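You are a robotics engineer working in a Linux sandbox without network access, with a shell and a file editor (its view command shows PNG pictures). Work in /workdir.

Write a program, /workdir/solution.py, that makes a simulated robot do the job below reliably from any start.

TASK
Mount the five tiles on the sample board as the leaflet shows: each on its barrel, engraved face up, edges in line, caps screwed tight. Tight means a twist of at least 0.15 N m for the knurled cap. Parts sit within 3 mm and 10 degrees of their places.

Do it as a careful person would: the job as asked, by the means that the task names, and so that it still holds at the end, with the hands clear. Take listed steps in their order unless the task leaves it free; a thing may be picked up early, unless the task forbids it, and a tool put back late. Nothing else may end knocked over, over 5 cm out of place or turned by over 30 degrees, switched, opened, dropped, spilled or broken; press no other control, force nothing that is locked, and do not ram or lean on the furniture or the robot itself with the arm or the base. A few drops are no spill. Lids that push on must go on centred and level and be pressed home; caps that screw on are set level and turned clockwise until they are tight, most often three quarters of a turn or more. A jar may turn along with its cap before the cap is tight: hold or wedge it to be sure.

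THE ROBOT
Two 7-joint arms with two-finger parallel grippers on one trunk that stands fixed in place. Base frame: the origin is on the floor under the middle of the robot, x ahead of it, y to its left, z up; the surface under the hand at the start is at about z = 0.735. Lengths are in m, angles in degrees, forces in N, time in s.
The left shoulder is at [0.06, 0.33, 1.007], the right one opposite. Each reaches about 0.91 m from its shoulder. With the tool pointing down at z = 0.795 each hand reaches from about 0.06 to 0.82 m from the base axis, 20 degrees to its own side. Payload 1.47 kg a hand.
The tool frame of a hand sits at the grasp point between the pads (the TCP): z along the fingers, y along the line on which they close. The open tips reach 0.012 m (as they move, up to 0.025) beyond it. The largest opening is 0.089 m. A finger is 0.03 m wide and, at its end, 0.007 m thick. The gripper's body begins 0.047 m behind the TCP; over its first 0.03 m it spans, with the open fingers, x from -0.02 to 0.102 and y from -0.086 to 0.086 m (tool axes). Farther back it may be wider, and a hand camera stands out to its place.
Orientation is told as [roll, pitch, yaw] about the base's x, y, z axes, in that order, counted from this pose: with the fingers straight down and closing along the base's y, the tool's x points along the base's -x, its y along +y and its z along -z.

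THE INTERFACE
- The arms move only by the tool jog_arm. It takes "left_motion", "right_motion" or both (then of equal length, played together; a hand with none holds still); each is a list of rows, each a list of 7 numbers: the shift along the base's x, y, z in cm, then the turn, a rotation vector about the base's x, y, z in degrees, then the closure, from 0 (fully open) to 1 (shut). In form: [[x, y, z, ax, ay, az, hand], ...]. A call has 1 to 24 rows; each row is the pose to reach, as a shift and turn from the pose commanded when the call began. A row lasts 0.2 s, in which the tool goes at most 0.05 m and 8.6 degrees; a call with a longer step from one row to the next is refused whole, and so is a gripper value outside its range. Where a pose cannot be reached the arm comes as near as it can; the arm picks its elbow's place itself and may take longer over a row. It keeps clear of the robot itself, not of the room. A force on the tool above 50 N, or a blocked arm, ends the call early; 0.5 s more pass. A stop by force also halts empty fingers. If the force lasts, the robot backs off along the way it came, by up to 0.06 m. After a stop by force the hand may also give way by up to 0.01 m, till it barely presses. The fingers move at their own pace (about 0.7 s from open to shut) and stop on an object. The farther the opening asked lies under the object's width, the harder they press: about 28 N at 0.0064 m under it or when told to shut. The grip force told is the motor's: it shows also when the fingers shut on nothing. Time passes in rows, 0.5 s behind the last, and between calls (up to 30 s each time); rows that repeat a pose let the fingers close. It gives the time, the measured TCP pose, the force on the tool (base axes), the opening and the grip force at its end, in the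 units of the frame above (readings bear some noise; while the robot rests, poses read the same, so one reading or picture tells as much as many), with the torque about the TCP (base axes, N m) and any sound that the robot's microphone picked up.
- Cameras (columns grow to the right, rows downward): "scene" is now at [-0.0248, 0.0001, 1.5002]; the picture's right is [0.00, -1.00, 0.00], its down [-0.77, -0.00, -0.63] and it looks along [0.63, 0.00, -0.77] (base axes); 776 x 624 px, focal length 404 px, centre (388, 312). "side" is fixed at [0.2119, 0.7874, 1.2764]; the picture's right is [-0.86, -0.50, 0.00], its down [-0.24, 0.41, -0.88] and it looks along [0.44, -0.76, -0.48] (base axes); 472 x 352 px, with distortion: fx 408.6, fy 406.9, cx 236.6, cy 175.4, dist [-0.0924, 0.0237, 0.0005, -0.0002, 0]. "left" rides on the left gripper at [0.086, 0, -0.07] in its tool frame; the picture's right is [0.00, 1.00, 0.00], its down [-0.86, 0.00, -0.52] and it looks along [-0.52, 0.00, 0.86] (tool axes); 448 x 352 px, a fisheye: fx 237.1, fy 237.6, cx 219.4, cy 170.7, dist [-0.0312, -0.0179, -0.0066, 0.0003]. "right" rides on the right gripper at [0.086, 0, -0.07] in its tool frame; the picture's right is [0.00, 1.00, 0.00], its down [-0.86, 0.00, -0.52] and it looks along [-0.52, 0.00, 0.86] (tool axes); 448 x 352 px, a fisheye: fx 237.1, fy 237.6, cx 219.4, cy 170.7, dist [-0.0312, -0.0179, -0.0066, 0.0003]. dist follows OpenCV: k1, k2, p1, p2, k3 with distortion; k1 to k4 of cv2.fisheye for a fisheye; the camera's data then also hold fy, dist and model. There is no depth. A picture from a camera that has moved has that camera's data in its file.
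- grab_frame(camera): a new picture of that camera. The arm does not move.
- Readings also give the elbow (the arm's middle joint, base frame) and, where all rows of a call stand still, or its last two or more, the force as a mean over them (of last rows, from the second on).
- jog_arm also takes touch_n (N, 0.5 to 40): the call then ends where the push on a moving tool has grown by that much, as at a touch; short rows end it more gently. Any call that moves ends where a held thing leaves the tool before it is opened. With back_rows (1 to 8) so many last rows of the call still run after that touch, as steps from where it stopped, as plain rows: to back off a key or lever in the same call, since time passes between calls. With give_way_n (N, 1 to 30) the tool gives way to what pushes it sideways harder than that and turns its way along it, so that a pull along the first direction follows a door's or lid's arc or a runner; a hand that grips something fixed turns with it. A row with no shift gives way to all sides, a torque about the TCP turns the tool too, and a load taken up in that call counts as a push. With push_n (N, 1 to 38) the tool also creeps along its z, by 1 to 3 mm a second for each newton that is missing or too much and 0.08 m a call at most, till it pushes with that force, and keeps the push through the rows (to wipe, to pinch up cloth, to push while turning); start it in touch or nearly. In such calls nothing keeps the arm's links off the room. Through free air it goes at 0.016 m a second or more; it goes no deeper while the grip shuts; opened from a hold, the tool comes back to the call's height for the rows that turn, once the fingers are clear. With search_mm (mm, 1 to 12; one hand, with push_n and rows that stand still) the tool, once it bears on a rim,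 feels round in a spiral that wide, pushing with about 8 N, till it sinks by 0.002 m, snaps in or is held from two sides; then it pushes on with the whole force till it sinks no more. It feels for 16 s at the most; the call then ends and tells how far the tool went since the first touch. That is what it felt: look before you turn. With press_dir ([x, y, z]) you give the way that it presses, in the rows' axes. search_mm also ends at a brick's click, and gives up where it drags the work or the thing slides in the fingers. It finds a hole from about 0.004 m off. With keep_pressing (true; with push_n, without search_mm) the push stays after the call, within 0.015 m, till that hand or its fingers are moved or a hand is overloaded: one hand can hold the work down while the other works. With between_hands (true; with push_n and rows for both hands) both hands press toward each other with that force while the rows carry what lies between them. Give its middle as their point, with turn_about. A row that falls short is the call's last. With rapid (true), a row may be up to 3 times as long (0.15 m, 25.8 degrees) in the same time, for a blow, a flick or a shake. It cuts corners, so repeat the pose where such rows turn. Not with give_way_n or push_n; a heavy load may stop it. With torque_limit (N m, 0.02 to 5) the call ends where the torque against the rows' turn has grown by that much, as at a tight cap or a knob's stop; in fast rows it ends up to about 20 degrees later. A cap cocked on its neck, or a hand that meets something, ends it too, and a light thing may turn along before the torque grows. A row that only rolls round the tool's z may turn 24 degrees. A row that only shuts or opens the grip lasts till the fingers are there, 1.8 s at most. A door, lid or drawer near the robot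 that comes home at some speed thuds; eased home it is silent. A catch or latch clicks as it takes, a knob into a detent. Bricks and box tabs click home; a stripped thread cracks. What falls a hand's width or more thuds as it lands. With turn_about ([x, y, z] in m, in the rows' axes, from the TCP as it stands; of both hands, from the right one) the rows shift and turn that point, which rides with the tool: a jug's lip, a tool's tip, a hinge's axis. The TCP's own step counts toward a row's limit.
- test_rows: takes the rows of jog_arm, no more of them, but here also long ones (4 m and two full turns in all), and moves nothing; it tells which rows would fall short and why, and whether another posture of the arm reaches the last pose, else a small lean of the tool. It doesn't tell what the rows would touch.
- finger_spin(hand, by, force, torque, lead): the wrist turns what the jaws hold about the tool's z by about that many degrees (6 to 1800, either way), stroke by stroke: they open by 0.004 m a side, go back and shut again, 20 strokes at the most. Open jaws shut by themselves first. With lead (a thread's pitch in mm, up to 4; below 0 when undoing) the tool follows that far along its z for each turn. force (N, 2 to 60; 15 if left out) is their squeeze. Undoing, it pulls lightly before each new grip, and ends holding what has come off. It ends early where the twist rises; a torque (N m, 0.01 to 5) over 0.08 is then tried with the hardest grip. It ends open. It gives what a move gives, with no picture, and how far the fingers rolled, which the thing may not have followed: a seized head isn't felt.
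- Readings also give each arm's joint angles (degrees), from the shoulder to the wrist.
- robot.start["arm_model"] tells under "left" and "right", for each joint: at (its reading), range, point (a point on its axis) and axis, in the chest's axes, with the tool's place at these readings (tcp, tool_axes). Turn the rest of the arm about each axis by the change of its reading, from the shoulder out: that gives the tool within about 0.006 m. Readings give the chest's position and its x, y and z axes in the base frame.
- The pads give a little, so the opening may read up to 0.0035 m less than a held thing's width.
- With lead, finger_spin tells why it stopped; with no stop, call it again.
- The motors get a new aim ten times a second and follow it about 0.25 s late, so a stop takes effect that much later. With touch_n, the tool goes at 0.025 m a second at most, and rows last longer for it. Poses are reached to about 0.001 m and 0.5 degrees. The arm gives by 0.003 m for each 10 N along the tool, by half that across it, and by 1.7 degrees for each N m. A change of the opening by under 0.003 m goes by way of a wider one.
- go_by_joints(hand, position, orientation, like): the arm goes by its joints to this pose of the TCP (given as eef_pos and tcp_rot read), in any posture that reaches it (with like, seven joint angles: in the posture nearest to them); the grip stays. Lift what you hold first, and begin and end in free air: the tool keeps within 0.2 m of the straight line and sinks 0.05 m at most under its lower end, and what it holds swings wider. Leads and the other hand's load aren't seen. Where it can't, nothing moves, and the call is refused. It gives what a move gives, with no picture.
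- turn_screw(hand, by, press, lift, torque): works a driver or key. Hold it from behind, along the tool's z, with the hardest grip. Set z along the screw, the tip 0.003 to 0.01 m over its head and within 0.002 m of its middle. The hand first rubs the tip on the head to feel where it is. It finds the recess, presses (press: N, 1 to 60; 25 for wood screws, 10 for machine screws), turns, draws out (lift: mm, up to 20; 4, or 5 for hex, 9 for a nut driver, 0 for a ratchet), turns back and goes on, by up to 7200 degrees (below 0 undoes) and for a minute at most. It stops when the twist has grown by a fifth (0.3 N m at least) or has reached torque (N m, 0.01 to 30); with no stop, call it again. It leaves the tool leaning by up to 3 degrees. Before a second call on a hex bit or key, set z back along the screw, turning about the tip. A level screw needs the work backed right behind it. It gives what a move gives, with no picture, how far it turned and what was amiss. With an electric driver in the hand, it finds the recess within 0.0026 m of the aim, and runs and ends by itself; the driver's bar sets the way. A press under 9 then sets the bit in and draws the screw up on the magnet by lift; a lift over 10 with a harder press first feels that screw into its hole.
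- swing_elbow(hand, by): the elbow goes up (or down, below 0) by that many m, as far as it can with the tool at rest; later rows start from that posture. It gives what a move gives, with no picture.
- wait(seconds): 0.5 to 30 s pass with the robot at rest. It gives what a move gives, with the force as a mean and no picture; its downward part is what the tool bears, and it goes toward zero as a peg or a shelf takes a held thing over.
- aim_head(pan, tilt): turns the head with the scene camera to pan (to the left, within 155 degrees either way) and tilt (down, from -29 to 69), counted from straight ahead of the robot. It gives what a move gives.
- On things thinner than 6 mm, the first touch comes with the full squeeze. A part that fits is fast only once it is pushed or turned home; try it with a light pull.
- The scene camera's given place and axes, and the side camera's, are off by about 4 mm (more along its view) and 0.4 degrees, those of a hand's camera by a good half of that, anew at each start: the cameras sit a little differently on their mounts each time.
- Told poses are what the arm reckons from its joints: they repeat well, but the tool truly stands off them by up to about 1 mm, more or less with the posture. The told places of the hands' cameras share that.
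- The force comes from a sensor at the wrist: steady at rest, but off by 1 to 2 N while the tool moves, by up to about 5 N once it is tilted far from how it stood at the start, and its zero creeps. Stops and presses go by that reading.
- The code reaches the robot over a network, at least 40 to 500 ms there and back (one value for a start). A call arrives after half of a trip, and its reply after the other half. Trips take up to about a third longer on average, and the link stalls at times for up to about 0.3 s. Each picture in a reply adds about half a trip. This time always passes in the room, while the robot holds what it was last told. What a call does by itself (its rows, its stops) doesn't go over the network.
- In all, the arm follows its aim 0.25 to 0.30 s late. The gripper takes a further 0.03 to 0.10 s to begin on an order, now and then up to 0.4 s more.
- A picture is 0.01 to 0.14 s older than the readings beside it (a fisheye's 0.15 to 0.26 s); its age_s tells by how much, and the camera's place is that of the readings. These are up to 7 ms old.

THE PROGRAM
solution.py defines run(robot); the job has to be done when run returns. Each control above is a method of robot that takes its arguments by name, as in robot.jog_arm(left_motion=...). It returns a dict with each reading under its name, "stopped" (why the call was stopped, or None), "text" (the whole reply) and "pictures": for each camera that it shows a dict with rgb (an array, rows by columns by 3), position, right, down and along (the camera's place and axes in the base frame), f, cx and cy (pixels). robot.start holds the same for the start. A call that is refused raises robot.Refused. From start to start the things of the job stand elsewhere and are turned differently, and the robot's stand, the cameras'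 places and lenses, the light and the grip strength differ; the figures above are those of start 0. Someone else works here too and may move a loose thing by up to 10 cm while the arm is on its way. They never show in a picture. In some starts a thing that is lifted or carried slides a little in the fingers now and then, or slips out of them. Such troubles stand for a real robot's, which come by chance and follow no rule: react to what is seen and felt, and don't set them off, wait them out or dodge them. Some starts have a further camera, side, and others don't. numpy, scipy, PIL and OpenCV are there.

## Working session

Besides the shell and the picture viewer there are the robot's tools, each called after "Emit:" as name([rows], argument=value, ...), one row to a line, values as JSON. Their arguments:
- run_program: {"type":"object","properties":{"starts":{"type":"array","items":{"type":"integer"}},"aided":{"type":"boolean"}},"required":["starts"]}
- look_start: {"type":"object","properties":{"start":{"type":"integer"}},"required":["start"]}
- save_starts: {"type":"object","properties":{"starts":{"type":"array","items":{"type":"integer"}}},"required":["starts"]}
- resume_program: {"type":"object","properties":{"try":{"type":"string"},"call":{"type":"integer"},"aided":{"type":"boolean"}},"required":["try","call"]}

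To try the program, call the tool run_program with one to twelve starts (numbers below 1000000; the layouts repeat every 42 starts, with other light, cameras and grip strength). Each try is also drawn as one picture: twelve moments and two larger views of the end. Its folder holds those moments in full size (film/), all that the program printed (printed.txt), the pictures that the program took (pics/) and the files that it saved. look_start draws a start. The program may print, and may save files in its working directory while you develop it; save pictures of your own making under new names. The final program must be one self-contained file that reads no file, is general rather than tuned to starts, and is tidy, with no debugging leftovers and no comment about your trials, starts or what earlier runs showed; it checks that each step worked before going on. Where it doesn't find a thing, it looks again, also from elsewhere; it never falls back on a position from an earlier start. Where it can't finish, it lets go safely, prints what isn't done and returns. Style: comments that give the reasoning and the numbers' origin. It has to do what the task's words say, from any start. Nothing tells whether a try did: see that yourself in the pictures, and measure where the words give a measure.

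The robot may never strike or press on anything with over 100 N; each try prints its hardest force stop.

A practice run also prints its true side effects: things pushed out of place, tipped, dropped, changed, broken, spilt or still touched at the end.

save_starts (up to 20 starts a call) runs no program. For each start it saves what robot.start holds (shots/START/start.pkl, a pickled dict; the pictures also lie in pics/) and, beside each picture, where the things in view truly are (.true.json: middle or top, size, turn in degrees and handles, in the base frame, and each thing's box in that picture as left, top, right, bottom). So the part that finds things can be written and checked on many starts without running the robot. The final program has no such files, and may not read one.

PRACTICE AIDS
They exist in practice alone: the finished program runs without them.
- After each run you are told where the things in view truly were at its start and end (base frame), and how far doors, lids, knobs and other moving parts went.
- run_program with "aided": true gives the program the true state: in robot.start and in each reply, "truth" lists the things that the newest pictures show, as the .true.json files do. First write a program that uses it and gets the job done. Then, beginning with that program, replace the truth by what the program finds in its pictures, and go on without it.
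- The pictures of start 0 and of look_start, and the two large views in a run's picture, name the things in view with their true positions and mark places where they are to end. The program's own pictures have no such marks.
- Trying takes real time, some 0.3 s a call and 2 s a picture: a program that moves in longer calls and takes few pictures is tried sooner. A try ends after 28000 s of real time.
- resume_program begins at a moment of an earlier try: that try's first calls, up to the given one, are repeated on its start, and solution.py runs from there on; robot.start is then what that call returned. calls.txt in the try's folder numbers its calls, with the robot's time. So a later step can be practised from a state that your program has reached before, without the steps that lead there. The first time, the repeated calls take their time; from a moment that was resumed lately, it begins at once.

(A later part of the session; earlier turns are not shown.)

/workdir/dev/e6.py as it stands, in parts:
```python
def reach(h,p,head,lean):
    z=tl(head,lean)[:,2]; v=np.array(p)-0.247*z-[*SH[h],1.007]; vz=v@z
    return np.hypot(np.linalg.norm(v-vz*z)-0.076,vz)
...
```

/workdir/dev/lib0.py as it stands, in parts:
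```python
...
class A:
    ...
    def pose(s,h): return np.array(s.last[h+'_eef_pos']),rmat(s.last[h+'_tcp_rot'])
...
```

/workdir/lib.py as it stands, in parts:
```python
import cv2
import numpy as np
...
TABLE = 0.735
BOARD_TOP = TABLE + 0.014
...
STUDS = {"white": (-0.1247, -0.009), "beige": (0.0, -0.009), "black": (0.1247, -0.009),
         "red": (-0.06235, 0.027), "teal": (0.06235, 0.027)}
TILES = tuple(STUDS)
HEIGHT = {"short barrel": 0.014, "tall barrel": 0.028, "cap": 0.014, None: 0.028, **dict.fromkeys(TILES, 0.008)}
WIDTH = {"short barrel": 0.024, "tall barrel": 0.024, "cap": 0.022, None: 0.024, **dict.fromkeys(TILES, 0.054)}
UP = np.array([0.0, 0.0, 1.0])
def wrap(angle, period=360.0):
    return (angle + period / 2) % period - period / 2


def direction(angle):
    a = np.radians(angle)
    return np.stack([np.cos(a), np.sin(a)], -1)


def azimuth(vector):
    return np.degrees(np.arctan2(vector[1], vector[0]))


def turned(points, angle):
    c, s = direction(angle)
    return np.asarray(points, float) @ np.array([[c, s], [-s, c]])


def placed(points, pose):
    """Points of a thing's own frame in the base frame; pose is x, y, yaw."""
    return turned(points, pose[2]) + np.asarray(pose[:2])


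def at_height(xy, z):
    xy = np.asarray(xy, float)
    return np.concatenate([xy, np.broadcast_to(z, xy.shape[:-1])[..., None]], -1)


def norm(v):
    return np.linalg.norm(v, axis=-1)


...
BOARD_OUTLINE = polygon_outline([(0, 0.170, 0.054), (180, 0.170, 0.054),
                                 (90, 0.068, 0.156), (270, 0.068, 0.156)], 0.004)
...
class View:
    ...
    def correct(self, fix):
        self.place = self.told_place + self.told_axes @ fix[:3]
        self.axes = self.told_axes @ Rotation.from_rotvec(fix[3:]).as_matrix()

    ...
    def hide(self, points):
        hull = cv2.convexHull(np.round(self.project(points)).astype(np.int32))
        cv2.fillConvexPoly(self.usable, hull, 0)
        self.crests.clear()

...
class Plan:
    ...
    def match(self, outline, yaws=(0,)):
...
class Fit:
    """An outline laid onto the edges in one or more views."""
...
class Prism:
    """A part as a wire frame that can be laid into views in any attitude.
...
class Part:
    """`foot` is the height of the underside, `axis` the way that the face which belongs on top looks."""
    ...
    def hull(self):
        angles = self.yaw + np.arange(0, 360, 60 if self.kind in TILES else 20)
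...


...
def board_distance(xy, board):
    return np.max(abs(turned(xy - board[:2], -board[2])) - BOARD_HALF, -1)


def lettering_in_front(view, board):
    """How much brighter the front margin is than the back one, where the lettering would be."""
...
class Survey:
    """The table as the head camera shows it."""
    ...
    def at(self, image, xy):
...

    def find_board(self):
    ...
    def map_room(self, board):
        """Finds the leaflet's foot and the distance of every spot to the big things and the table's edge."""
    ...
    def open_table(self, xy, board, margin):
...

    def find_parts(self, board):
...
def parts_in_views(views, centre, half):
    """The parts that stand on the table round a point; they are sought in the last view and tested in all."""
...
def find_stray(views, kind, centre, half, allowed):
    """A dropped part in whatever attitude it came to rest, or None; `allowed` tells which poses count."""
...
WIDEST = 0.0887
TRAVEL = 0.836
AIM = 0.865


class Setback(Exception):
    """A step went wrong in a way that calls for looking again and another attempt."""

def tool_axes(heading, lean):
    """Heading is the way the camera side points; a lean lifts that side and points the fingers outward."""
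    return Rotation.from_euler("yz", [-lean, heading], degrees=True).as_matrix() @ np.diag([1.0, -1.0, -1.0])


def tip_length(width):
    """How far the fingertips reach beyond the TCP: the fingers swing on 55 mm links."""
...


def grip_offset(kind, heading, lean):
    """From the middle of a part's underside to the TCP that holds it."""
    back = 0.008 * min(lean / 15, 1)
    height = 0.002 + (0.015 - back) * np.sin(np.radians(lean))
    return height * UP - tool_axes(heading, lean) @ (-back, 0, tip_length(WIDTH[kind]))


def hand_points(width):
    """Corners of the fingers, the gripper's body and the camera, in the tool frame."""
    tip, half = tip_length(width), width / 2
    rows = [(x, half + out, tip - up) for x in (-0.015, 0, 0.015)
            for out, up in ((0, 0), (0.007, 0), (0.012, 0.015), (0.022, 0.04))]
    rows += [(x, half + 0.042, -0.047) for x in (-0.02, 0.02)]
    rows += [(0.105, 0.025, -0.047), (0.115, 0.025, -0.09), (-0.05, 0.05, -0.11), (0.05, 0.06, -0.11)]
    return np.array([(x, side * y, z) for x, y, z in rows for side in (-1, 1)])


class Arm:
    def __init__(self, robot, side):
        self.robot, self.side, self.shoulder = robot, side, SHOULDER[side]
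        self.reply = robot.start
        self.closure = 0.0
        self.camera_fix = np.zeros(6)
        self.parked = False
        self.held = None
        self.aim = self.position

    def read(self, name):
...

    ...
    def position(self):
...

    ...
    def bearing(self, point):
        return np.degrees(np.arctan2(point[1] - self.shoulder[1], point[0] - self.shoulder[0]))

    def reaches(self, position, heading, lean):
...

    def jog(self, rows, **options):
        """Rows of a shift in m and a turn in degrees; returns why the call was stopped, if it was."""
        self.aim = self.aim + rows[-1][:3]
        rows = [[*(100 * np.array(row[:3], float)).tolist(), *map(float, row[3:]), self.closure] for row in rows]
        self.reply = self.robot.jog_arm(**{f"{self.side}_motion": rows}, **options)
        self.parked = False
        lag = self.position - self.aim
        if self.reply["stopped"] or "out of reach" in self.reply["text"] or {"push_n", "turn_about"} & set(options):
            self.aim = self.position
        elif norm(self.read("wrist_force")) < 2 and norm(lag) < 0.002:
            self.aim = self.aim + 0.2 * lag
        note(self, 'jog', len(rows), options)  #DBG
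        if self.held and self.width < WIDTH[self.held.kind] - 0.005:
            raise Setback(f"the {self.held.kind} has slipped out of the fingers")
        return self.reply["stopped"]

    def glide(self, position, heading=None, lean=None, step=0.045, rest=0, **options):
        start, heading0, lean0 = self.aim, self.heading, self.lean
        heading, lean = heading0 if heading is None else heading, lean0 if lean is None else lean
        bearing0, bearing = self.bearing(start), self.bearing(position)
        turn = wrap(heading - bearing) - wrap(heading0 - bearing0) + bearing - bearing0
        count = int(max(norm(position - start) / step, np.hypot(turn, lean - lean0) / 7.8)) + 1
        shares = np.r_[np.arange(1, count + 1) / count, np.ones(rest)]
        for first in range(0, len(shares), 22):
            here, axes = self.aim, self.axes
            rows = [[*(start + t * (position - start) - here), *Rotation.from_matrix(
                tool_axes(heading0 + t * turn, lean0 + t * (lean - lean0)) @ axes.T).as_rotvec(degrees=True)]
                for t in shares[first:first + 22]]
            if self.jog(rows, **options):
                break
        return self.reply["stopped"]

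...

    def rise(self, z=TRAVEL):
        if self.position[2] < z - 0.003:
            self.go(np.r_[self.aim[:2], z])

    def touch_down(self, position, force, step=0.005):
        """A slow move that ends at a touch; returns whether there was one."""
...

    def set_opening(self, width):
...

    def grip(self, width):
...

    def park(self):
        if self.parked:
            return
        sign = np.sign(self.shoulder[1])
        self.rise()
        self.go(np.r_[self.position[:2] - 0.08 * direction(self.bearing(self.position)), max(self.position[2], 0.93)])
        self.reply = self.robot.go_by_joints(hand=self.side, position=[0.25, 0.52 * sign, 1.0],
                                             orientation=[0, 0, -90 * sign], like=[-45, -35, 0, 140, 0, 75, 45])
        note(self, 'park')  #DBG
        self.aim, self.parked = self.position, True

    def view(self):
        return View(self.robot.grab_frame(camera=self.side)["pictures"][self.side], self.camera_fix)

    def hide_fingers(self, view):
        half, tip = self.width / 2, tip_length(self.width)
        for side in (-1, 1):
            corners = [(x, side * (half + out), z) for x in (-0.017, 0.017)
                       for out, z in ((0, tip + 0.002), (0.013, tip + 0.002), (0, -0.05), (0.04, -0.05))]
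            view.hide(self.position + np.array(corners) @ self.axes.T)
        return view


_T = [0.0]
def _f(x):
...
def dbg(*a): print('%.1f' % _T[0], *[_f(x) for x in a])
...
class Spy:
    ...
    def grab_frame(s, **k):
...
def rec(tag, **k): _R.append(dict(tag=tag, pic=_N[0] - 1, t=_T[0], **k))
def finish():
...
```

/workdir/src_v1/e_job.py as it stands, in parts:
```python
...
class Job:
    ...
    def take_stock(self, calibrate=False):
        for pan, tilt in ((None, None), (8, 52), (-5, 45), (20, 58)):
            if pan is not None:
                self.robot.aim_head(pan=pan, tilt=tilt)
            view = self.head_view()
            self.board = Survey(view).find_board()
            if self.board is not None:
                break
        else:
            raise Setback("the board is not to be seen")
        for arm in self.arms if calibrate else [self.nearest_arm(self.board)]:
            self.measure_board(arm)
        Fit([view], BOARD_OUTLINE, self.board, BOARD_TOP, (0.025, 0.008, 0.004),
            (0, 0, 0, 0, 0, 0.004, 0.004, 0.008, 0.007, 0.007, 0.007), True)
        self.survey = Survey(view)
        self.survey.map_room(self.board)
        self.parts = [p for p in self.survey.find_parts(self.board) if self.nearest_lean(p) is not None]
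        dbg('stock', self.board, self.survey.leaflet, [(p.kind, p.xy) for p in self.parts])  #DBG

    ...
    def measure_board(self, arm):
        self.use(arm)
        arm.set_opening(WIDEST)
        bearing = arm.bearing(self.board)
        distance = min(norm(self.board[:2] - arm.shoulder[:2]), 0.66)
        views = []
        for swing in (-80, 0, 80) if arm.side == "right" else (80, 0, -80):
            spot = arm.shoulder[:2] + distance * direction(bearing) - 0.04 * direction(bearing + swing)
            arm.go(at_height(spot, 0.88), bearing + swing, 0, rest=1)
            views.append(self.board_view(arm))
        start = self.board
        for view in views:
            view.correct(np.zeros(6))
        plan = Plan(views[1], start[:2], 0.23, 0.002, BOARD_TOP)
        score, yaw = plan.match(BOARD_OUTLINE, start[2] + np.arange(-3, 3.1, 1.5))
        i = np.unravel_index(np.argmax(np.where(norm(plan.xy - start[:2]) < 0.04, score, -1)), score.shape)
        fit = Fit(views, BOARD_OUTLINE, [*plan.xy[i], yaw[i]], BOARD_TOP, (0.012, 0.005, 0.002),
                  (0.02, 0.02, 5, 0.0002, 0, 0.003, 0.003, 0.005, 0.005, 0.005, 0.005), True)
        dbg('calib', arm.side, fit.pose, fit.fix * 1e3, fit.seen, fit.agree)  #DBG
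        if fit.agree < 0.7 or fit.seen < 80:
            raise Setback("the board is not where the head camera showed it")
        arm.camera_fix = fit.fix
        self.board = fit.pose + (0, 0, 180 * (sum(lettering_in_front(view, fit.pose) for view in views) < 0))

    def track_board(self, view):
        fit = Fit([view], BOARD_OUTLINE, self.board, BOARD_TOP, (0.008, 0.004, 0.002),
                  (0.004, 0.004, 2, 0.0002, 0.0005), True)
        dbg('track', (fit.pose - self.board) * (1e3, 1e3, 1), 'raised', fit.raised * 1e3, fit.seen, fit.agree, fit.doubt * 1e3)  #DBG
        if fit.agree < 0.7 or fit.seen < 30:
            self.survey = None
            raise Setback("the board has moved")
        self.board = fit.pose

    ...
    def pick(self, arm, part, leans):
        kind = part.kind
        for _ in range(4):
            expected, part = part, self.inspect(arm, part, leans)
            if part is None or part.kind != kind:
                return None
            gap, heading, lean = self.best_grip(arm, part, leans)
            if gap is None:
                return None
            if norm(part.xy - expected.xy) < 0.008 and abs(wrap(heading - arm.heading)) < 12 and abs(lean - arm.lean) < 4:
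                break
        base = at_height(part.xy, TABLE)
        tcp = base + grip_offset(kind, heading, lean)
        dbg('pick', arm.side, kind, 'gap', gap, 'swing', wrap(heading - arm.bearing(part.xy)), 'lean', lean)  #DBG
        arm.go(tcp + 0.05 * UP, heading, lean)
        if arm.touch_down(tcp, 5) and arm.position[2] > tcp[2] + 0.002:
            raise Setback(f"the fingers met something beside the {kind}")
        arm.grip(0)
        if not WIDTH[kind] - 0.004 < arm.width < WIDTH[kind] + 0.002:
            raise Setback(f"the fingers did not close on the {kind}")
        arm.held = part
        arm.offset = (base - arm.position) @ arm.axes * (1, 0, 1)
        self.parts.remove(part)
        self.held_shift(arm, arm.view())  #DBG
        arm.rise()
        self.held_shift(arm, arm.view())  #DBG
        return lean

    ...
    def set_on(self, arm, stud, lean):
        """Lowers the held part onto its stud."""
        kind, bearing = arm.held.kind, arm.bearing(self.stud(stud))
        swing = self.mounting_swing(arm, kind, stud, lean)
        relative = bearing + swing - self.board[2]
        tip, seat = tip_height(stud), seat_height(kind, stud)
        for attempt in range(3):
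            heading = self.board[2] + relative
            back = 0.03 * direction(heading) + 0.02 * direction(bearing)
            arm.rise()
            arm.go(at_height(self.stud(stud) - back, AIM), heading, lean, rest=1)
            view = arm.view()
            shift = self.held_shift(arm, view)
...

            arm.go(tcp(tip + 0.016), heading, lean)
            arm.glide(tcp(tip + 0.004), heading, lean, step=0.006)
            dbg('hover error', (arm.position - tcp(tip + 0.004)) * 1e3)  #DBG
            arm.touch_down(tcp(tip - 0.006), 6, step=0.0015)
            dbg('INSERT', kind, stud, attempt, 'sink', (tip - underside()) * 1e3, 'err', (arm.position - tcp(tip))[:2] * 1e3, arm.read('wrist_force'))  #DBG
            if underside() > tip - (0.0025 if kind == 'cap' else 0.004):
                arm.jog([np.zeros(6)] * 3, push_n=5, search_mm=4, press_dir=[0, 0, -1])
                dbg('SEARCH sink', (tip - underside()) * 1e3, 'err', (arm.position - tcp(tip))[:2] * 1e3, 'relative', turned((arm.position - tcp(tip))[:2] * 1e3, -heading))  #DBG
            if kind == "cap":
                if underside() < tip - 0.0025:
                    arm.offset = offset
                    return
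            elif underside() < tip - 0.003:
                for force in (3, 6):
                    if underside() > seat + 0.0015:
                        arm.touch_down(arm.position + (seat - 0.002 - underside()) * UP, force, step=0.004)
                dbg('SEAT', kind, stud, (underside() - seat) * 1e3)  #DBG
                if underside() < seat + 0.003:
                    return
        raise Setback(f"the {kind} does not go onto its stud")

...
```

```bash
cd /workdir; python3 - <<'E'
s=open('src/d_arm.py').read()
s=s.replace('''def tool_axes(''','''class Slip(Setback):
    """A part has left the fingers somewhere between two points."""

    def __init__(self, kind, start, end):
        super().__init__(f"the {kind} has slipped out of the fingers")
        self.kind, self.path = kind, np.linspace(start[:2], end[:2], 3)


def tool_axes(''',1)
a=s.index('    back = 0.008 * min'); b=s.index('def hand_points')
s=s[:a]+'''    along = -0.008 * min(abs(lean) / 10, 1) if lean >= 0 or kind not in TILES else 0.006
    sine = np.sin(np.radians(lean))
    height = 0.002 + 0.015 * abs(sine) + along * sine
    return height * UP - tool_axes(heading, lean) @ (along, 0, tip_length(WIDTH[kind]))


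'''+s[b:]
s=s.replace("min(abs(lean) / 10, 1)","min(max(lean / 15, -lean / 10), 1)")
s=s.replace('''(-0.05, 0.05, -0.11), (0.05, 0.06, -0.11)]
''','''(0.05, 0.06, -0.11)]
    rows += [(-0.05, y, z) for y in (0.012, 0.035, 0.05) for z in np.arange(-0.09, -0.26, -0.02)]
''')
s=s.replace('''        self.held = None
        self.aim''','''        self.held = self.offset = self.gripped = None
        self.aim''')
s=s.replace('''        self.aim = self.aim + rows[-1][:3]
''','''        start, self.aim = self.position, self.aim + rows[-1][:3]
''')
s=s.replace('''        if self.held and self.width < WIDTH[self.held.kind] - 0.005:
            raise Setback(f"the {self.held.kind} has slipped out of the fingers")
''','''        if self.held and self.width < min(self.gripped - 0.005, 0.008):
            part, self.held = self.held, None
            raise Slip(part.kind, start, self.position)
''').replace("min(self.gripped - 0.005, 0.008)","self.gripped - 0.005")
a=s.index('    def glide'); b=s.index('    def rise')
s=s[:a]+'''    def way(self, position, heading=None, lean=None, step=0.045):
        """The positions and axes, one per row, on the straight way to a pose."""
        heading0, lean0 = self.heading, self.lean
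        heading, lean = heading0 if heading is None else heading, lean0 if lean is None else lean
        bearing0, bearing = self.bearing(self.aim), self.bearing(position)
        turn = wrap(heading - bearing) - wrap(heading0 - bearing0) + bearing - bearing0
        count = int(max(norm(position - self.aim) / step, np.hypot(turn, lean - lean0) / 7.8)) + 1
        return [(self.aim + t * (position - self.aim), tool_axes(heading0 + t * turn, lean0 + t * (lean - lean0)))
                for t in np.arange(1, count + 1) / count]

    def glide(self, position, heading=None, lean=None, step=0.045, rest=0, **options):
        poses = self.way(position, heading, lean, step)
        poses += poses[-1:] * rest
        for first in range(0, len(poses), 22):
            rows = [[*(place - self.aim), *Rotation.from_matrix(axes @ self.axes.T).as_rotvec(degrees=True)]
                    for place, axes in poses[first:first + 22]]
            if self.jog(rows, **options):
                break
        return self.reply["stopped"]

    def go(self, position, heading=None, lean=None, rest=0):
        """A move through free air, which has to arrive."""
        for _ in range(3):
            stopped = self.glide(position, heading, lean, rest=rest)
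            if not stopped and norm(self.position - position) > 0.0025:
                stopped = self.jog([np.zeros(6)] * 3)
            if stopped:
                raise Setback(f"the {self.side} arm was stopped: {stopped}")
            if norm(self.position - position) <= 0.0025:
                return
            self.aim = self.position
        raise Setback(f"the {self.side} arm fell short")

'''+s[b:]
s=s.replace('''    def park(self):''','''    def take(self, part, width):
        """Shuts the fingers on a part that is this wide between them."""
        self.grip(0)
        if not width - 0.004 < self.width < width + 0.003:
            raise Setback(f"the fingers did not close on the {part.kind}")
        self.held, self.gripped = part, self.width
        self.offset = (at_height(part.xy, part.foot) - self.position) @ self.axes * (1, 0, 1)

    def let_go(self):
        self.held = None
        self.grip(min(self.width + 0.012, WIDEST))

    def park(self):''')
a=s.index('    def view(self)')
s=s[:a]+'''    def view(self):
        """A picture from the hand's camera, without the fingers and what they hold."""
        view = View(self.robot.grab_frame(camera=self.side)["pictures"][self.side], self.camera_fix)
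        half, tip = self.width / 2, tip_length(self.width)
        for side in (-1, 1):
            corners = [(x, side * (half + out), z) for x in (-0.017, 0.017)
                       for out, z in ((0, tip + 0.002), (0.013, tip + 0.002), (0, -0.05), (0.04, -0.05))]
            view.hide(self.position + np.array(corners) @ self.axes.T)
        if self.held:
            *xy, foot = self.position + self.axes @ self.offset
            view.hide(Part(self.held.kind, xy, self.heading, foot).hull())
        return view
'''
s=s.replace("return np.degrees(np.arctan2(point[1] - self.shoulder[1], point[0] - self.shoulder[0]))","return azimuth(point[:2] - self.shoulder[:2])")
s=s.replace('''    def jog(self''','''    def can_grip(self, kind, xy, heading, lean):
        """Whether the arm reaches a part at this spot, from the table up to the travel height."""
        offset = grip_offset(kind, heading, lean)
        return all(self.reaches(np.r_[xy + offset[:2], z], heading, lean) for z in (TABLE + offset[2], TRAVEL + 0.005))

    def least_lean(self, kind, xy, swing=0):
        """The least lean with which the arm reaches a spot, turned by `swing` from its bearing; None if none does."""
        return next((lean for lean in LEANS if self.can_grip(kind, xy, self.bearing(xy) + swing, lean)), None)

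    def jog(self''')
s=s.replace("AIM = 0.865\n","AIM = 0.865\nLEANS = range(0, 46, 3)\n")
open('src/d_arm.py','w').write(s)
E
git init -q . 2>/dev/null; mv src/e_job.py src_v1/e_job_old.py
cat > src/e_bench.py <<'E'


FRONT, BACK = TILES[:3], TILES[3:]


def seat_height(kind, stud):
    """The height of a part's underside once it is mounted."""
    barrel = HEIGHT["short barrel" if stud in FRONT else "tall barrel"]
    return BOARD_TOP + (barrel + 0.008 if kind == "cap" else barrel if kind in TILES else 0)


def tip_height(stud):
    return seat_height("cap", stud) + 0.007


class Bench:
    """What is known of the table and the things on it, and where a hand has room among them."""

    def __init__(self):
        self.board = self.survey = None
        self.loose = []      # parts that stand on the table
        self.unclear = []    # places where a part should have stood and none was recognised
        self.mounted = []    # pairs of kind and stud

    def stud(self, name):
        return placed(STUDS[name], self.board)

    def seated(self, kind, stud):
        return Part(kind, self.stud(stud), self.board[2], seat_height(kind, stud))

    def on_studs(self):
        return [self.seated(*step) for step in self.mounted]

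    def enter(self, parts, reach=0.02):
        """Lists newly seen parts; they replace what was listed at their places, unless that is the surer."""
        for new in parts:
            old = [p for p in self.loose if norm(p.xy - new.xy) < reach]
            if new.sure or all(p.kind is None for p in old):
                self.loose = [p for p in self.loose if p not in old] + [new]

    def parts_in(self, views, centre, half):
        return [p for p in parts_in_views(views, centre, half)
                if self.survey.open_table(p.xy, self.board, 0.005) and board_distance(p.xy, self.board) > p.radius]

    def leaflet_gap(self, points):
        behind, beside = np.moveaxis(turned(points[..., :2] - self.survey.leaflet[:2], -self.survey.leaflet[2]), -1, 0)
        return np.maximum(0.4 * (points[..., 2] - TABLE) - behind, abs(beside) - self.survey.leaflet_half - 0.01)

    def gaps(self, points, parts):
        """For each point, its distance from the leaflet, the other big things, the board and the given parts."""
        xy, z = points[:, :2], points[:, 2]
        solids = [(self.survey.at(self.survey.to_clutter, xy), TABLE + 0.03), (board_distance(xy, self.board), BOARD_TOP)]
        solids += [(part.distance(xy), part.top) for part in parts]
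        return np.min([self.leaflet_gap(points), *(np.maximum(gap, z - top) for gap, top in solids if top > z.min())], 0)

    def clearance(self, tcp, heading, lean, width, part=None):
        """The least gap round a hand that is opened for this width, the part itself left aside."""
        points = tcp + hand_points(width + 0.012) @ tool_axes(heading, lean).T
        others = [p for p in self.loose + self.unclear + self.on_studs() if part is None or norm(p.xy - part.xy) > 0.008]
        studs = [np.maximum(norm(points[:, :2] - self.stud(name)) - 0.008, points[:, 2] - tip_height(name)) for name in STUDS]
        return np.min([self.gaps(points, others), *studs])

    def best_grip(self, arm, part, leans):
        """The gap, heading and lean of the roomiest grip on a standing part; all None if it is out of reach."""
        bearing = arm.bearing(part.xy)
        swings = wrap(part.yaw + np.arange(0, 360, 60) - bearing) if part.kind in TILES else np.arange(-130, 131, 10)
        options = []
        for swing in swings[abs(swings) <= 135]:
            heading = bearing + swing
            usable = [lean for lean in leans if arm.can_grip(part.kind, part.xy, heading, lean)]
            for lean in usable[:9:4]:
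                tcp = at_height(part.xy, TABLE) + grip_offset(part.kind, heading, lean)
                gap = self.clearance(tcp, heading, lean, WIDTH[part.kind], part)
                options.append((min(gap, 0.010) - 2e-5 * abs(swing) - 2e-4 * lean, gap, heading, lean))
        return max(options, default=(None,) * 4)[1:]

    def awkward_grips(self, arms, part):
        """Grips on a part in any attitude, as arm, heading, lean and width, the best first."""
        tile = part.kind in TILES
        lying = not tile and abs(part.axis[2]) < 0.85
        options = []
        for arm in arms:
            for turn in range(0, 360, 60 if tile else 90 if lying else 20):
                heading = part.yaw + turn
                swing = abs(wrap(heading - arm.bearing(part.xy)))
                width = HEIGHT[part.kind] if lying and turn % 180 else WIDTH[part.kind]
                leans = [lean for lean in LEANS if arm.can_grip(part.kind, part.xy, heading, lean)][:1]
                tipping = TIPPING[tile][0]
                if (turn == 0 if lying else part.axis[2] < 0) and arm.can_grip(part.kind, part.xy, heading, tipping):
                    leans.append(tipping)
                for lean in leans if swing <= 130 else ():
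                    tcp = at_height(part.xy, part.foot) + grip_offset(part.kind, heading, lean)
                    gap = self.clearance(tcp, heading, lean, width, part)
                    askew = abs(part.axis[:2] @ direction(heading + 90)) if width == WIDTH[part.kind] else abs(part.axis[2])
                    merit = min(gap, 0.005) + 0.004 * (lean < 0) - 2e-4 * max(lean, 0) - 1e-5 * swing - 0.015 * askew
                    options.append((merit - 0.001 * arm.parked, arm, heading, lean, width))
        return [option[1:] for option in sorted(options, key=lambda option: -option[0])]

    def free_spot(self, part, goal, suits):
        """A bare spot on the table, not far off the way from the part's place to the goal, that passes a test."""
        spots = np.mgrid[0.3:0.8:0.015, -0.4:0.6:0.015].reshape(2, -1).T
        room = np.min([board_distance(spots, self.board), self.survey.at(self.survey.to_clutter, spots) - 0.06,
                       self.survey.at(self.survey.to_edge, spots) - 0.01]
                      + [norm(spots - p.xy) - p.radius for p in self.loose + self.unclear], 0) - part.radius
        merit = np.minimum(room, 0.05) - 0.03 * (norm(spots - part.xy) + norm(spots - goal))
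        for i in np.argsort(-merit):
            if room[i] > 0.012 and suits(spots[i]):
                return spots[i]
        raise Setback("no free spot on the table")

    def mounting_leans(self, arms, kind, stud):
        """The arms that serve a stud with the least lean, and that lean."""
        leans = {arm: arm.least_lean(kind, self.stud(stud), 60 if kind == "cap" else 32) for arm in arms}
        least = min((lean for lean in leans.values() if lean is not None), default=None)
        if least is None:
            raise Setback("the stud is out of reach")
        return [arm for arm in arms if leans[arm] == least], least

    def hand_fits(self, arm, kind, stud, heading, lean):
        tcp = at_height(self.stud(stud), seat_height(kind, stud)) + grip_offset(kind, heading, lean)
        points = tcp + hand_points(WIDTH[kind] + 0.012) @ tool_axes(heading, lean).T
        return arm.can_grip(kind, self.stud(stud), heading, lean) and self.leaflet_gap(points).min() > 0.01

    def mounting_turn(self, arm, kind, stud, lean):
        """The heading over a stud, counted from the board's long axis."""
        bearing = arm.bearing(self.stud(stud))
        swings = wrap(self.board[2] + np.arange(0, 360, 60 if kind in TILES else 10) - bearing)
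        swings = [s for s in swings if all(abs(s - turn) <= 125 and self.hand_fits(arm, kind, stud, bearing + s - turn, lean)
                                           for turn in ((0, 30, 60) if kind == "cap" else (0,)))]
        if not swings:
            raise Setback("the hand does not fit over the stud")
        swing = min(swings, key=lambda s: abs(direction(bearing + s - self.board[2])[0]) + 0.002 * abs(s - 30 * (kind == "cap")))
        return bearing + swing - self.board[2]
E
sed -i 's/^LEANS = range(0, 46, 3)$/LEANS = range(0, 46, 3)\nTIPPING = {False: (-10, 70), True: (-22, 80)}/' src/d_arm.py
cat > src/f_screw.py <<'E'


TIGHT = 0.15
PITCH = 0.001
RUN_DOWN = 1450


class Screwing:
    """Turns one cap on its stud, stroke by stroke; `turned` counts the degrees clockwise since it was set on."""

    def __init__(self, bench, stud):
        self.bench, self.stud = bench, stud
        self.turned, self.tight = 0.0, False
        self.arm = self.lean = self.axis = self.low = self.high = None

    def begin(self, arm, lean):
        """Finds the range of swings that the hand has; it either holds the cap or hovers over it."""
        self.arm, self.lean = arm, lean
        self.axis = (arm.position + arm.axes @ arm.offset)[:2] if arm.held else self.bench.stud(self.stud)
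        arm.held = None
        bearing = arm.bearing(self.axis)
        self.low = self.high = self.swing
        while self.low > -136 and self.bench.hand_fits(arm, "cap", self.stud, bearing + self.low - 5, lean):
            self.low -= 5
        while self.high < 136 and self.bench.hand_fits(arm, "cap", self.stud, bearing + self.high + 5, lean):
            self.high += 5

    @property
    def swing(self):
        return wrap(self.arm.heading - self.arm.bearing(self.axis))

    def roll(self, swing, pitch=0.0, **options):
        """Turns the hand about the stud, to a swing; returns whether it was stopped."""
        while abs(swing - self.swing) > 2:
            step = 8 if self.lean else 23
            angle = np.clip(swing - self.swing, -24 * step, 24 * step)
            count = int(np.ceil(abs(angle) / step))
            if self.lean:
                options["turn_about"] = [*(self.axis - self.arm.position[:2]).tolist(), 0.0]
            if self.arm.jog([[0, 0, a / 360 * pitch, 0, 0, a] for a in np.linspace(0, angle, count + 1)[1:]], **options):
                return True
            if count < 24:
                break
        return False

    def grip_place(self):
        rise = max((RUN_DOWN - self.turned) / 360 * PITCH, 0.0015)
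        return at_height(self.axis, seat_height("cap", self.stud) + rise) + grip_offset("cap", self.arm.heading, self.lean)

    def regrip(self, swing):
        """Takes hold anew at a swing; returns the moment that the sensor tells with the fingers open."""
        arm = self.arm
        if arm.closure == 1:
            arm.let_go()
        arm.go(self.grip_place() + 0.009 * UP, lean=self.lean)
        if self.roll(swing):
            raise Setback("the hand was stopped while turning back")
        arm.go(self.grip_place(), lean=self.lean)
        zero = arm.read("moment")[2]
        arm.grip(0)
        if abs(arm.width - WIDTH["cap"]) > 0.003:
            self.bench.mounted.remove(("cap", self.stud))
            raise Slip("cap", self.axis, self.axis)
        return zero

    def turn(self, angle, pitch=PITCH, **options):
        """Turns the cap by an angle, clockwise above 0; returns whether a stop ended that."""
        start, end = (self.high, self.low) if angle > 0 else (self.low, self.high)
        goal = self.turned + angle
        while abs(goal - self.turned) > 15:
            if self.arm.closure < 1 or abs(self.swing - end) < 30:
                self.regrip(start)
            before = self.swing
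            stopped = self.roll(np.clip(before - (goal - self.turned), self.low, self.high), pitch, **options)
            self.turned += before - self.swing
            dbg('turn', self.stud, round(self.turned), self.arm.read('wrist_force'), self.low, self.high, stopped)  #DBG
            if stopped:
                return True
            if abs(before - self.swing) < 5:
                raise Setback("the hand does not turn")
        return False

    def twist(self):
        """The greatest clockwise twist that the cap bears before the pads slip over its corners."""
        zero, most = self.regrip(self.high), 0.0
        for _ in range(12):
            self.roll(self.swing - 3)
            (dx, dy), (fx, fy, _) = self.arm.position[:2] - self.axis, self.arm.read("wrist_force")
            most = max(most, self.arm.read("moment")[2] - zero + dx * fy - dy * fx)
            if most >= TIGHT + 0.05:
                break
        dbg('TWIST', self.stud, round(self.turned), most)  #DBG
        return most

    def tighten(self):
        while self.turn(RUN_DOWN + 540 - self.turned, torque_limit=0.1) and self.turned < RUN_DOWN - 250:
            if self.twist() > 0.1:
                self.take_off("the cap has jammed on its way down")
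            self.turned += 36
        dbg('DOWN', self.stud, round(self.turned))  #DBG
        twists = []
        while len(twists) < 2 and max(twists, default=0) < TIGHT + 0.05:
            self.turn(700, pitch=0)
            self.turned = RUN_DOWN
            twists.append(self.twist())
        if max(twists) < 0.05:
            self.take_off("the cap does not take its thread")
        if max(twists) < TIGHT:
            raise Setback("the cap does not get tight")
        self.tight = True

    def loosen(self):
        self.tight = False
        self.turn(-200)

    def take_off(self, why):
        """Unscrews the cap, so that it can be set on anew."""
        arm = self.arm
        self.turn(-self.turned - 360)
        self.turned = 0.0
        if not arm.touch_down(arm.position + 0.008 * UP, 3, step=0.002):
            self.bench.mounted.remove(("cap", self.stud))
            arm.take(Part("cap", self.axis, foot=tip_height(self.stud) + 0.005), WIDTH["cap"])
        raise Setback(why)
E
cat > src/g_job.py <<'E'


STEPS = ([("short barrel", stud) for stud in FRONT] + [("tall barrel", stud) for stud in BACK]
         + [(stud, stud) for stud in TILES] + [("cap", stud) for stud in TILES])


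class Missing(Exception):
    """A part is nowhere to be found within reach."""


class Job:
    def __init__(self, robot):
        self.robot = robot
        self.arms = [Arm(robot, "right"), Arm(robot, "left")]
        self.bench = Bench()
        self.screwings = {stud: Screwing(self.bench, stud) for stud in STUDS}
        self.stale = True               # the board has to be found anew
        self.slip = None                # a slip that has not been cleared up yet
        self.missed = []                # places of failed grips on dropped parts
        self.cap_top = np.array([1.0, 0, 0])    # the way that a lying cap's closed end is taken to look

    # ---- moving about

    def nearest_arm(self, point):
        return min(self.arms, key=lambda arm: norm(point[:2] - arm.shoulder[:2]))

    def travel(self, arm, position, heading, lean):
        """Goes over the table at a safe height, by a way nearer to the robot if the leaflet is in the straight one."""
        for other in self.arms:
            if other is not arm:
                other.park()
        arm.rise()
        hand = hand_points(WIDEST)
        if self.bench.survey and any(self.bench.leaflet_gap(place + hand @ axes.T).min() < 0.005
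                                     for place, axes in arm.way(position, heading, lean)[:-1]):
            dbg('DETOUR')  #DBG
            for end, turn in ((arm.position, ()), (position, (heading, lean))):
                nearer = np.clip(norm(end[:2] - arm.shoulder[:2]) - 0.5, 0, 0.15)
                arm.go(end - at_height(nearer * direction(arm.bearing(end)), 0), *turn)
        arm.go(position, heading, lean, rest=1)

    # ---- looking

    def take_stock(self):
        bench = self.bench
        for arm in self.arms:
            arm.park()
        for pan, tilt in ((None, None), (8, 52), (-5, 45), (20, 58)):
            if pan is not None:
                self.robot.aim_head(pan=pan, tilt=tilt)
            view = View(self.robot.grab_frame(camera="scene")["pictures"]["scene"])
            board = Survey(view).find_board() if self.stale else bench.board
            if board is not None:
                break
        else:
            raise Setback("the board is not to be seen")
        if self.stale:
            bench.board = board
            for arm in [arm for arm in self.arms if not arm.camera_fix.any()] or [self.nearest_arm(board)]:
                self.measure_board(arm)
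        Fit([view], BOARD_OUTLINE, bench.board, BOARD_TOP, (0.025, 0.008, 0.004),
            (0, 0, 0, 0, 0, 0.004, 0.004, 0.008, 0.007, 0.007, 0.007), True)
        survey = Survey(view)
        survey.map_room(bench.board)
        bench.survey, self.stale = survey, False
        bench.enter([p for p in survey.find_parts(bench.board)
                     if self.nearest_arm(p.xy).least_lean(p.kind, p.xy) is not None], 0.025)
        dbg('stock', bench.board, survey.leaflet, [(p.kind, p.xy) for p in bench.loose])  #DBG

    def board_view(self, view):
        for part in self.bench.on_studs():
            if part.kind in TILES:
                view.hide(part.hull())
        return view

    def measure_board(self, arm):
        start = self.bench.board
        arm.set_opening(WIDEST)
        bearing = arm.bearing(start)
        distance = min(norm(start[:2] - arm.shoulder[:2]), 0.66)
        views = []
        for swing in (-80, 0, 80) if arm.side == "right" else (80, 0, -80):
            spot = arm.shoulder[:2] + distance * direction(bearing) - 0.04 * direction(bearing + swing)
            self.travel(arm, at_height(spot, 0.88), bearing + swing, 0)
            views.append(self.board_view(arm.view()))
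        for view in views:
            view.correct(np.zeros(6))
        plan = Plan(views[1], start[:2], 0.23, 0.002, BOARD_TOP)
        score, yaw = plan.match(BOARD_OUTLINE, start[2] + np.arange(-3, 3.1, 1.5))
        i = np.unravel_index(np.argmax(np.where(norm(plan.xy - start[:2]) < 0.04, score, -1)), score.shape)
        fit = Fit(views, BOARD_OUTLINE, [*plan.xy[i], yaw[i]], BOARD_TOP, (0.012, 0.005, 0.002),
                  (0.02, 0.02, 5, 0.0002, 0, 0.003, 0.003, 0.005, 0.005, 0.005, 0.005), True)
        dbg('calib', arm.side, fit.pose, fit.fix * 1e3, fit.seen, fit.agree)  #DBG
        if fit.agree < 0.7 or fit.seen < 80:
            raise Setback("the board is not where the head camera showed it")
        arm.camera_fix = fit.fix
        self.bench.board = fit.pose + (0, 0, 180 * (sum(lettering_in_front(view, fit.pose) for view in views) < 0))

    def look_at_stud(self, arm, kind, stud, lean):
        """Hovers by a stud and brings the board's pose up to date; returns the view and the turn to mount with."""
        bench = self.bench
        turn = bench.mounting_turn(arm, kind, stud, lean)
        heading, xy = bench.board[2] + turn, bench.stud(stud)
        self.travel(arm, at_height(xy - 0.03 * direction(heading) - 0.02 * direction(arm.bearing(xy)), AIM), heading, lean)
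        view = arm.view()
        fit = Fit([self.board_view(copy.deepcopy(view))], BOARD_OUTLINE, bench.board, BOARD_TOP, (0.008, 0.004, 0.002),
                  (0.004, 0.004, 2, 0.0002, 0.0005), True)
        dbg('track', (fit.pose - bench.board) * (1e3, 1e3, 1), 'raised', fit.raised * 1e3, fit.seen, fit.agree, fit.doubt * 1e3)  #DBG
        if fit.agree < 0.7 or fit.seen < 30:
            self.stale = True
            raise Setback("the board has moved")
        bench.board = fit.pose
        return view, turn

    def inspect(self, arm, part, leans=LEANS):
        """Looks at a listed part from two places and ends over it; returns the part that truly stands there."""
        bench = self.bench
        gap, heading, lean = bench.best_grip(arm, part, leans)
        if gap is None:
            bench.loose.remove(part)
            return None
        arm.set_opening(WIDTH[part.kind] + 0.012)
        over = part.xy + grip_offset(part.kind, heading, lean)[:2]
        views = []
        for xy, z in ((over - 0.04 * (direction(heading) + direction(arm.bearing(over))), AIM), (over, TRAVEL)):
            self.travel(arm, at_height(xy, z), heading, lean)
            views.append(arm.view())
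        seen = bench.parts_in(views, part.xy, 0.10)
        rec('inspect', centre=part.xy, fix=arm.camera_fix, board=bench.board, seen=[(p.kind, p.xy, p.yaw, p.axis[2]) for p in seen], heading=heading, lean=lean)  #DBG
        found = min(seen, key=lambda p: norm(p.xy - part.xy), default=None)
        bench.loose.remove(part)
        if found and norm(found.xy - part.xy) < 0.028 and found.axis[2] > 0:
            found.sure = True
        else:
            found = None
            bench.unclear.append(Part(None, part.xy))
        bench.enter([p for p in seen if p.axis[2] > 0])
        dbg('look', part.kind, part.xy, '->', found and (found.kind, (found.xy - part.xy) * 1e3), [(p.kind, p.xy) for p in seen if p is not found])  #DBG
        return found

    # ---- picking up and putting down

    def pick(self, arm, part, leans):
        """Picks up a standing part; returns the lean used, or None if it turns out not to be there."""
        kind = part.kind
        for _ in range(4):
            expected, part = part, self.inspect(arm, part, leans)
            if part is None or part.kind != kind:
                return None
            gap, heading, lean = self.bench.best_grip(arm, part, leans)
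            if gap is None:
                return None
            if norm(part.xy - expected.xy) < 0.015 and abs(wrap(heading - arm.heading)) < 45 and abs(lean - arm.lean) < 7:
                break
        tcp = at_height(part.xy, TABLE) + grip_offset(kind, heading, lean)
        dbg('pick', arm.side, kind, 'gap', gap, 'swing', wrap(heading - arm.bearing(part.xy)), 'lean', lean)  #DBG
        arm.go(tcp + 0.05 * UP, heading, lean)
        if arm.touch_down(tcp, 5) and arm.position[2] > tcp[2] + 0.002:
            raise Setback(f"the fingers met something beside the {kind}")
        arm.take(part, WIDTH[kind])
        self.bench.loose.remove(part)
        arm.rise()
        return lean

    def put_down(self, arm, xy, heading, lean):
        part, axes = arm.held, tool_axes(heading, lean)
        over = xy - (axes @ arm.offset)[:2]
        lowest = TABLE - (hand_points(arm.width)[:24] @ axes[2]).min()
        self.travel(arm, at_height(over, TRAVEL), heading, lean)
        arm.glide(at_height(over, lowest + 0.04), step=0.02)
        arm.touch_down(at_height(over, lowest - 0.001), 5, step=0.004)
        dbg('put down', part.kind, xy, 'lean', lean, 'above', (arm.position[2] - lowest) * 1e3)  #DBG
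        if arm.position[2] > lowest + 0.013:
            self.bench.unclear.append(Part(None, xy))
            raise Setback("something lies on the spot")
        self.bench.loose.append(Part(part.kind, xy, heading))
        arm.let_go()
        arm.rise()

    def fetch(self, kind, stud, takers, lean):
        """Ends with a part of this kind in one of the hands that can mount it at this lean; returns that arm."""
        bench, goal = self.bench, self.bench.stud(stud)
        searches = self.searches(kind)
        for _ in range(150):
            options = []
            for part in bench.loose:
                if part.kind == kind or (kind not in TILES and part.kind not in TILES and not part.sure):
                    gaps = {arm: bench.best_grip(arm, part, [lean])[0] for arm in takers}
                    direct = [arm for arm, gap in gaps.items() if gap is not None and gap > 0.002]
                    arm = min(direct, key=lambda a: a.parked) if direct else self.nearest_arm(part.xy)
                    cost = 3 * (part.kind != kind) + (not direct) + 0.3 * arm.parked + norm(part.xy - goal)
                    options.append((cost, part, arm, bool(direct)))
            if not options:
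                if not next(searches, False):
                    break
                continue
            _, part, arm, direct = min(options, key=lambda option: option[0])
            if part.kind != kind:
                self.inspect(arm, part)
                continue
            used = self.pick(arm, part, [lean] if direct else LEANS)
            if used is not None and direct:
                return arm
            if used is not None:
                xy = bench.free_spot(arm.held, goal, lambda xy: arm.can_grip(kind, xy, arm.bearing(xy), used) and any(
                    taker.can_grip(kind, xy + 0.01 * direction(taker.bearing(xy)), taker.bearing(xy) + 32, lean)
                    for taker in takers))
                self.put_down(arm, xy, arm.bearing(xy), used)
        raise Missing(f"no {kind} is to be found")

    # ---- parts that have gone astray

    def board_spots(self):
        return list(placed([(-0.125, 0), (0, 0), (0.125, 0)], self.bench.board))

    def searches(self, kind):
        """Ever wider searches for a part; the caller sees after each one whether that has turned up."""
        bench = self.bench
        for wider in (False, True):
            if wider:
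                self.take_stock()
                yield True
            while bench.unclear:
                place = bench.unclear[-1]
                self.rescue(kind, place.xy)
                bench.unclear = [p for p in bench.unclear if norm(p.xy - place.xy) > 0.04]
                yield True
        grid = np.mgrid[0.43:1:0.15, -0.6:0.75:0.15].reshape(2, -1).T
        grid = grid[(bench.survey.at(bench.survey.to_edge, grid + (0.05, 0)) > 0) & (board_distance(grid, bench.board) > 0)]
        for xy in self.board_spots() + sorted(grid, key=lambda xy: xy[0] + 0.5 * abs(xy[1] - bench.board[1])):
            self.rescue(kind, xy)
            yield True

    def clear_up(self):
        """Makes sure that a part that has slipped does not stay on the board."""
        kind, path = self.slip.kind, self.slip.path
        spots = self.board_spots()
        for xy in path:
            if min(norm(xy - spots)) > 0.09:
                spots.append(xy)
        if not any(self.rescue(kind, xy) for xy in sorted(spots, key=lambda xy: norm(xy - path[1]))):
            self.take_stock()
        self.slip = None

    def rescue(self, kind, xy):
        """Looks round a spot for a part that lies amiss and stands it on the table; tells whether there was one."""
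        for attempt in range(7):
            stray = self.examine(kind, xy)
            if stray is None:
                return attempt > 0
            xy = self.set_right(stray)
        return True

    def examine(self, kind, xy):
        """Lists the parts that stand round a spot, from three views; returns one of this kind that lies amiss."""
        bench, arm = self.bench, self.nearest_arm(xy)
        heading, views = arm.bearing(xy), []
        for ahead, aside in ((0, 0.06), (0, -0.06), (0.025, 0)):
            for lean in range(12, 50, 6):
                place = at_height(xy + turned((ahead - 0.033 - 0.0024 * lean, aside), heading), AIM)
                hand = place + hand_points(WIDEST) @ tool_axes(heading, lean).T
                if arm.reaches(place, heading, lean) and bench.leaflet_gap(hand).min() > 0.02:
                    arm.set_opening(WIDEST)
                    self.travel(arm, place, heading, lean)
                    views.append(arm.view())
                    break
        if len(views) < 2:
            return None
        dbg('EXAMINE', kind, xy, len(views))  #DBG
        rec('examine', kind=kind, centre=xy, fix=arm.camera_fix, board=bench.board, mounted=list(bench.mounted), n=len(views))  #DBG

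        def alike(part):
            return (part.kind in TILES) == (kind in TILES)

        def untried(xy):
            return sum(norm(xy - place) < 0.012 for place in self.missed) < 4

        standing = bench.parts_in(views, xy, 0.1)
        bench.enter([p for p in standing if p.axis[2] > 0])
        for part in standing:
            if part.axis[2] < 0 and alike(part) and untried(part.xy):
                return Part(kind, part.xy, part.yaw, axis=part.axis)
        on_studs = bench.on_studs()
        for part in filter(alike, standing + on_studs):
            if not any(norm(p.xy - part.xy) < 0.001 and p.kind in TILES and p.foot > part.foot for p in on_studs):
                for view in views:
                    view.hide(part.hull())

        def allowed(poses):
            place = poses[:, :2]
            free = bench.gaps(poses[:, :3], on_studs) > (0.001 if kind in TILES else 0.003)
            return free & untried(place) & (bench.survey.at(bench.survey.to_edge, place + (0.02, 0)) > 0)

        stray = find_stray(views, kind, xy, 0.09, allowed)
        if stray and kind not in TILES and abs(stray.axis[2]) < 0.85:
            toward = self.cap_top if kind == "cap" else np.r_[direction(heading), 0]
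            stray.axis = stray.axis * np.copysign(1, stray.axis[:2] @ toward[:2])
            stray.yaw = azimuth(stray.axis)
        elif stray:
            stray.axis = stray.axis * np.sign(stray.axis[2])
        return stray

    def grasp(self, part):
        """Grips a part that lies anywhere in any attitude, another way after each failure; returns arm and lean."""
        grips = self.bench.awkward_grips(self.arms, part)
        failures = sum(norm(part.xy - place) < 0.012 for place in self.missed)
        self.missed.append(part.xy)
        if not grips:
            raise Setback(f"the {part.kind} lies out of reach")
        arm, heading, lean, width = grips[failures % len(grips)]
        tcp = at_height(part.xy, part.foot) + grip_offset(part.kind, heading, lean)
        dbg('GRASP', arm.side, part.kind, part.xy, part.foot, part.axis, 'swing', wrap(heading - arm.bearing(part.xy)), 'lean', lean, 'width', width, 'gap', self.bench.clearance(tcp, heading, lean, width, part))  #DBG
        arm.set_opening(width + 0.014)
        self.travel(arm, at_height(tcp[:2], TRAVEL + 0.005), heading, lean)
        if arm.touch_down(tcp, 4):
            dbg('  touch above', (arm.position[2] - tcp[2]) * 1e3)  #DBG
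            if arm.position[2] > tcp[2] + 0.008:
                raise Setback(f"the fingers met something beside the {part.kind}")
            arm.go(arm.position + 0.0015 * UP)
        arm.take(part, width)
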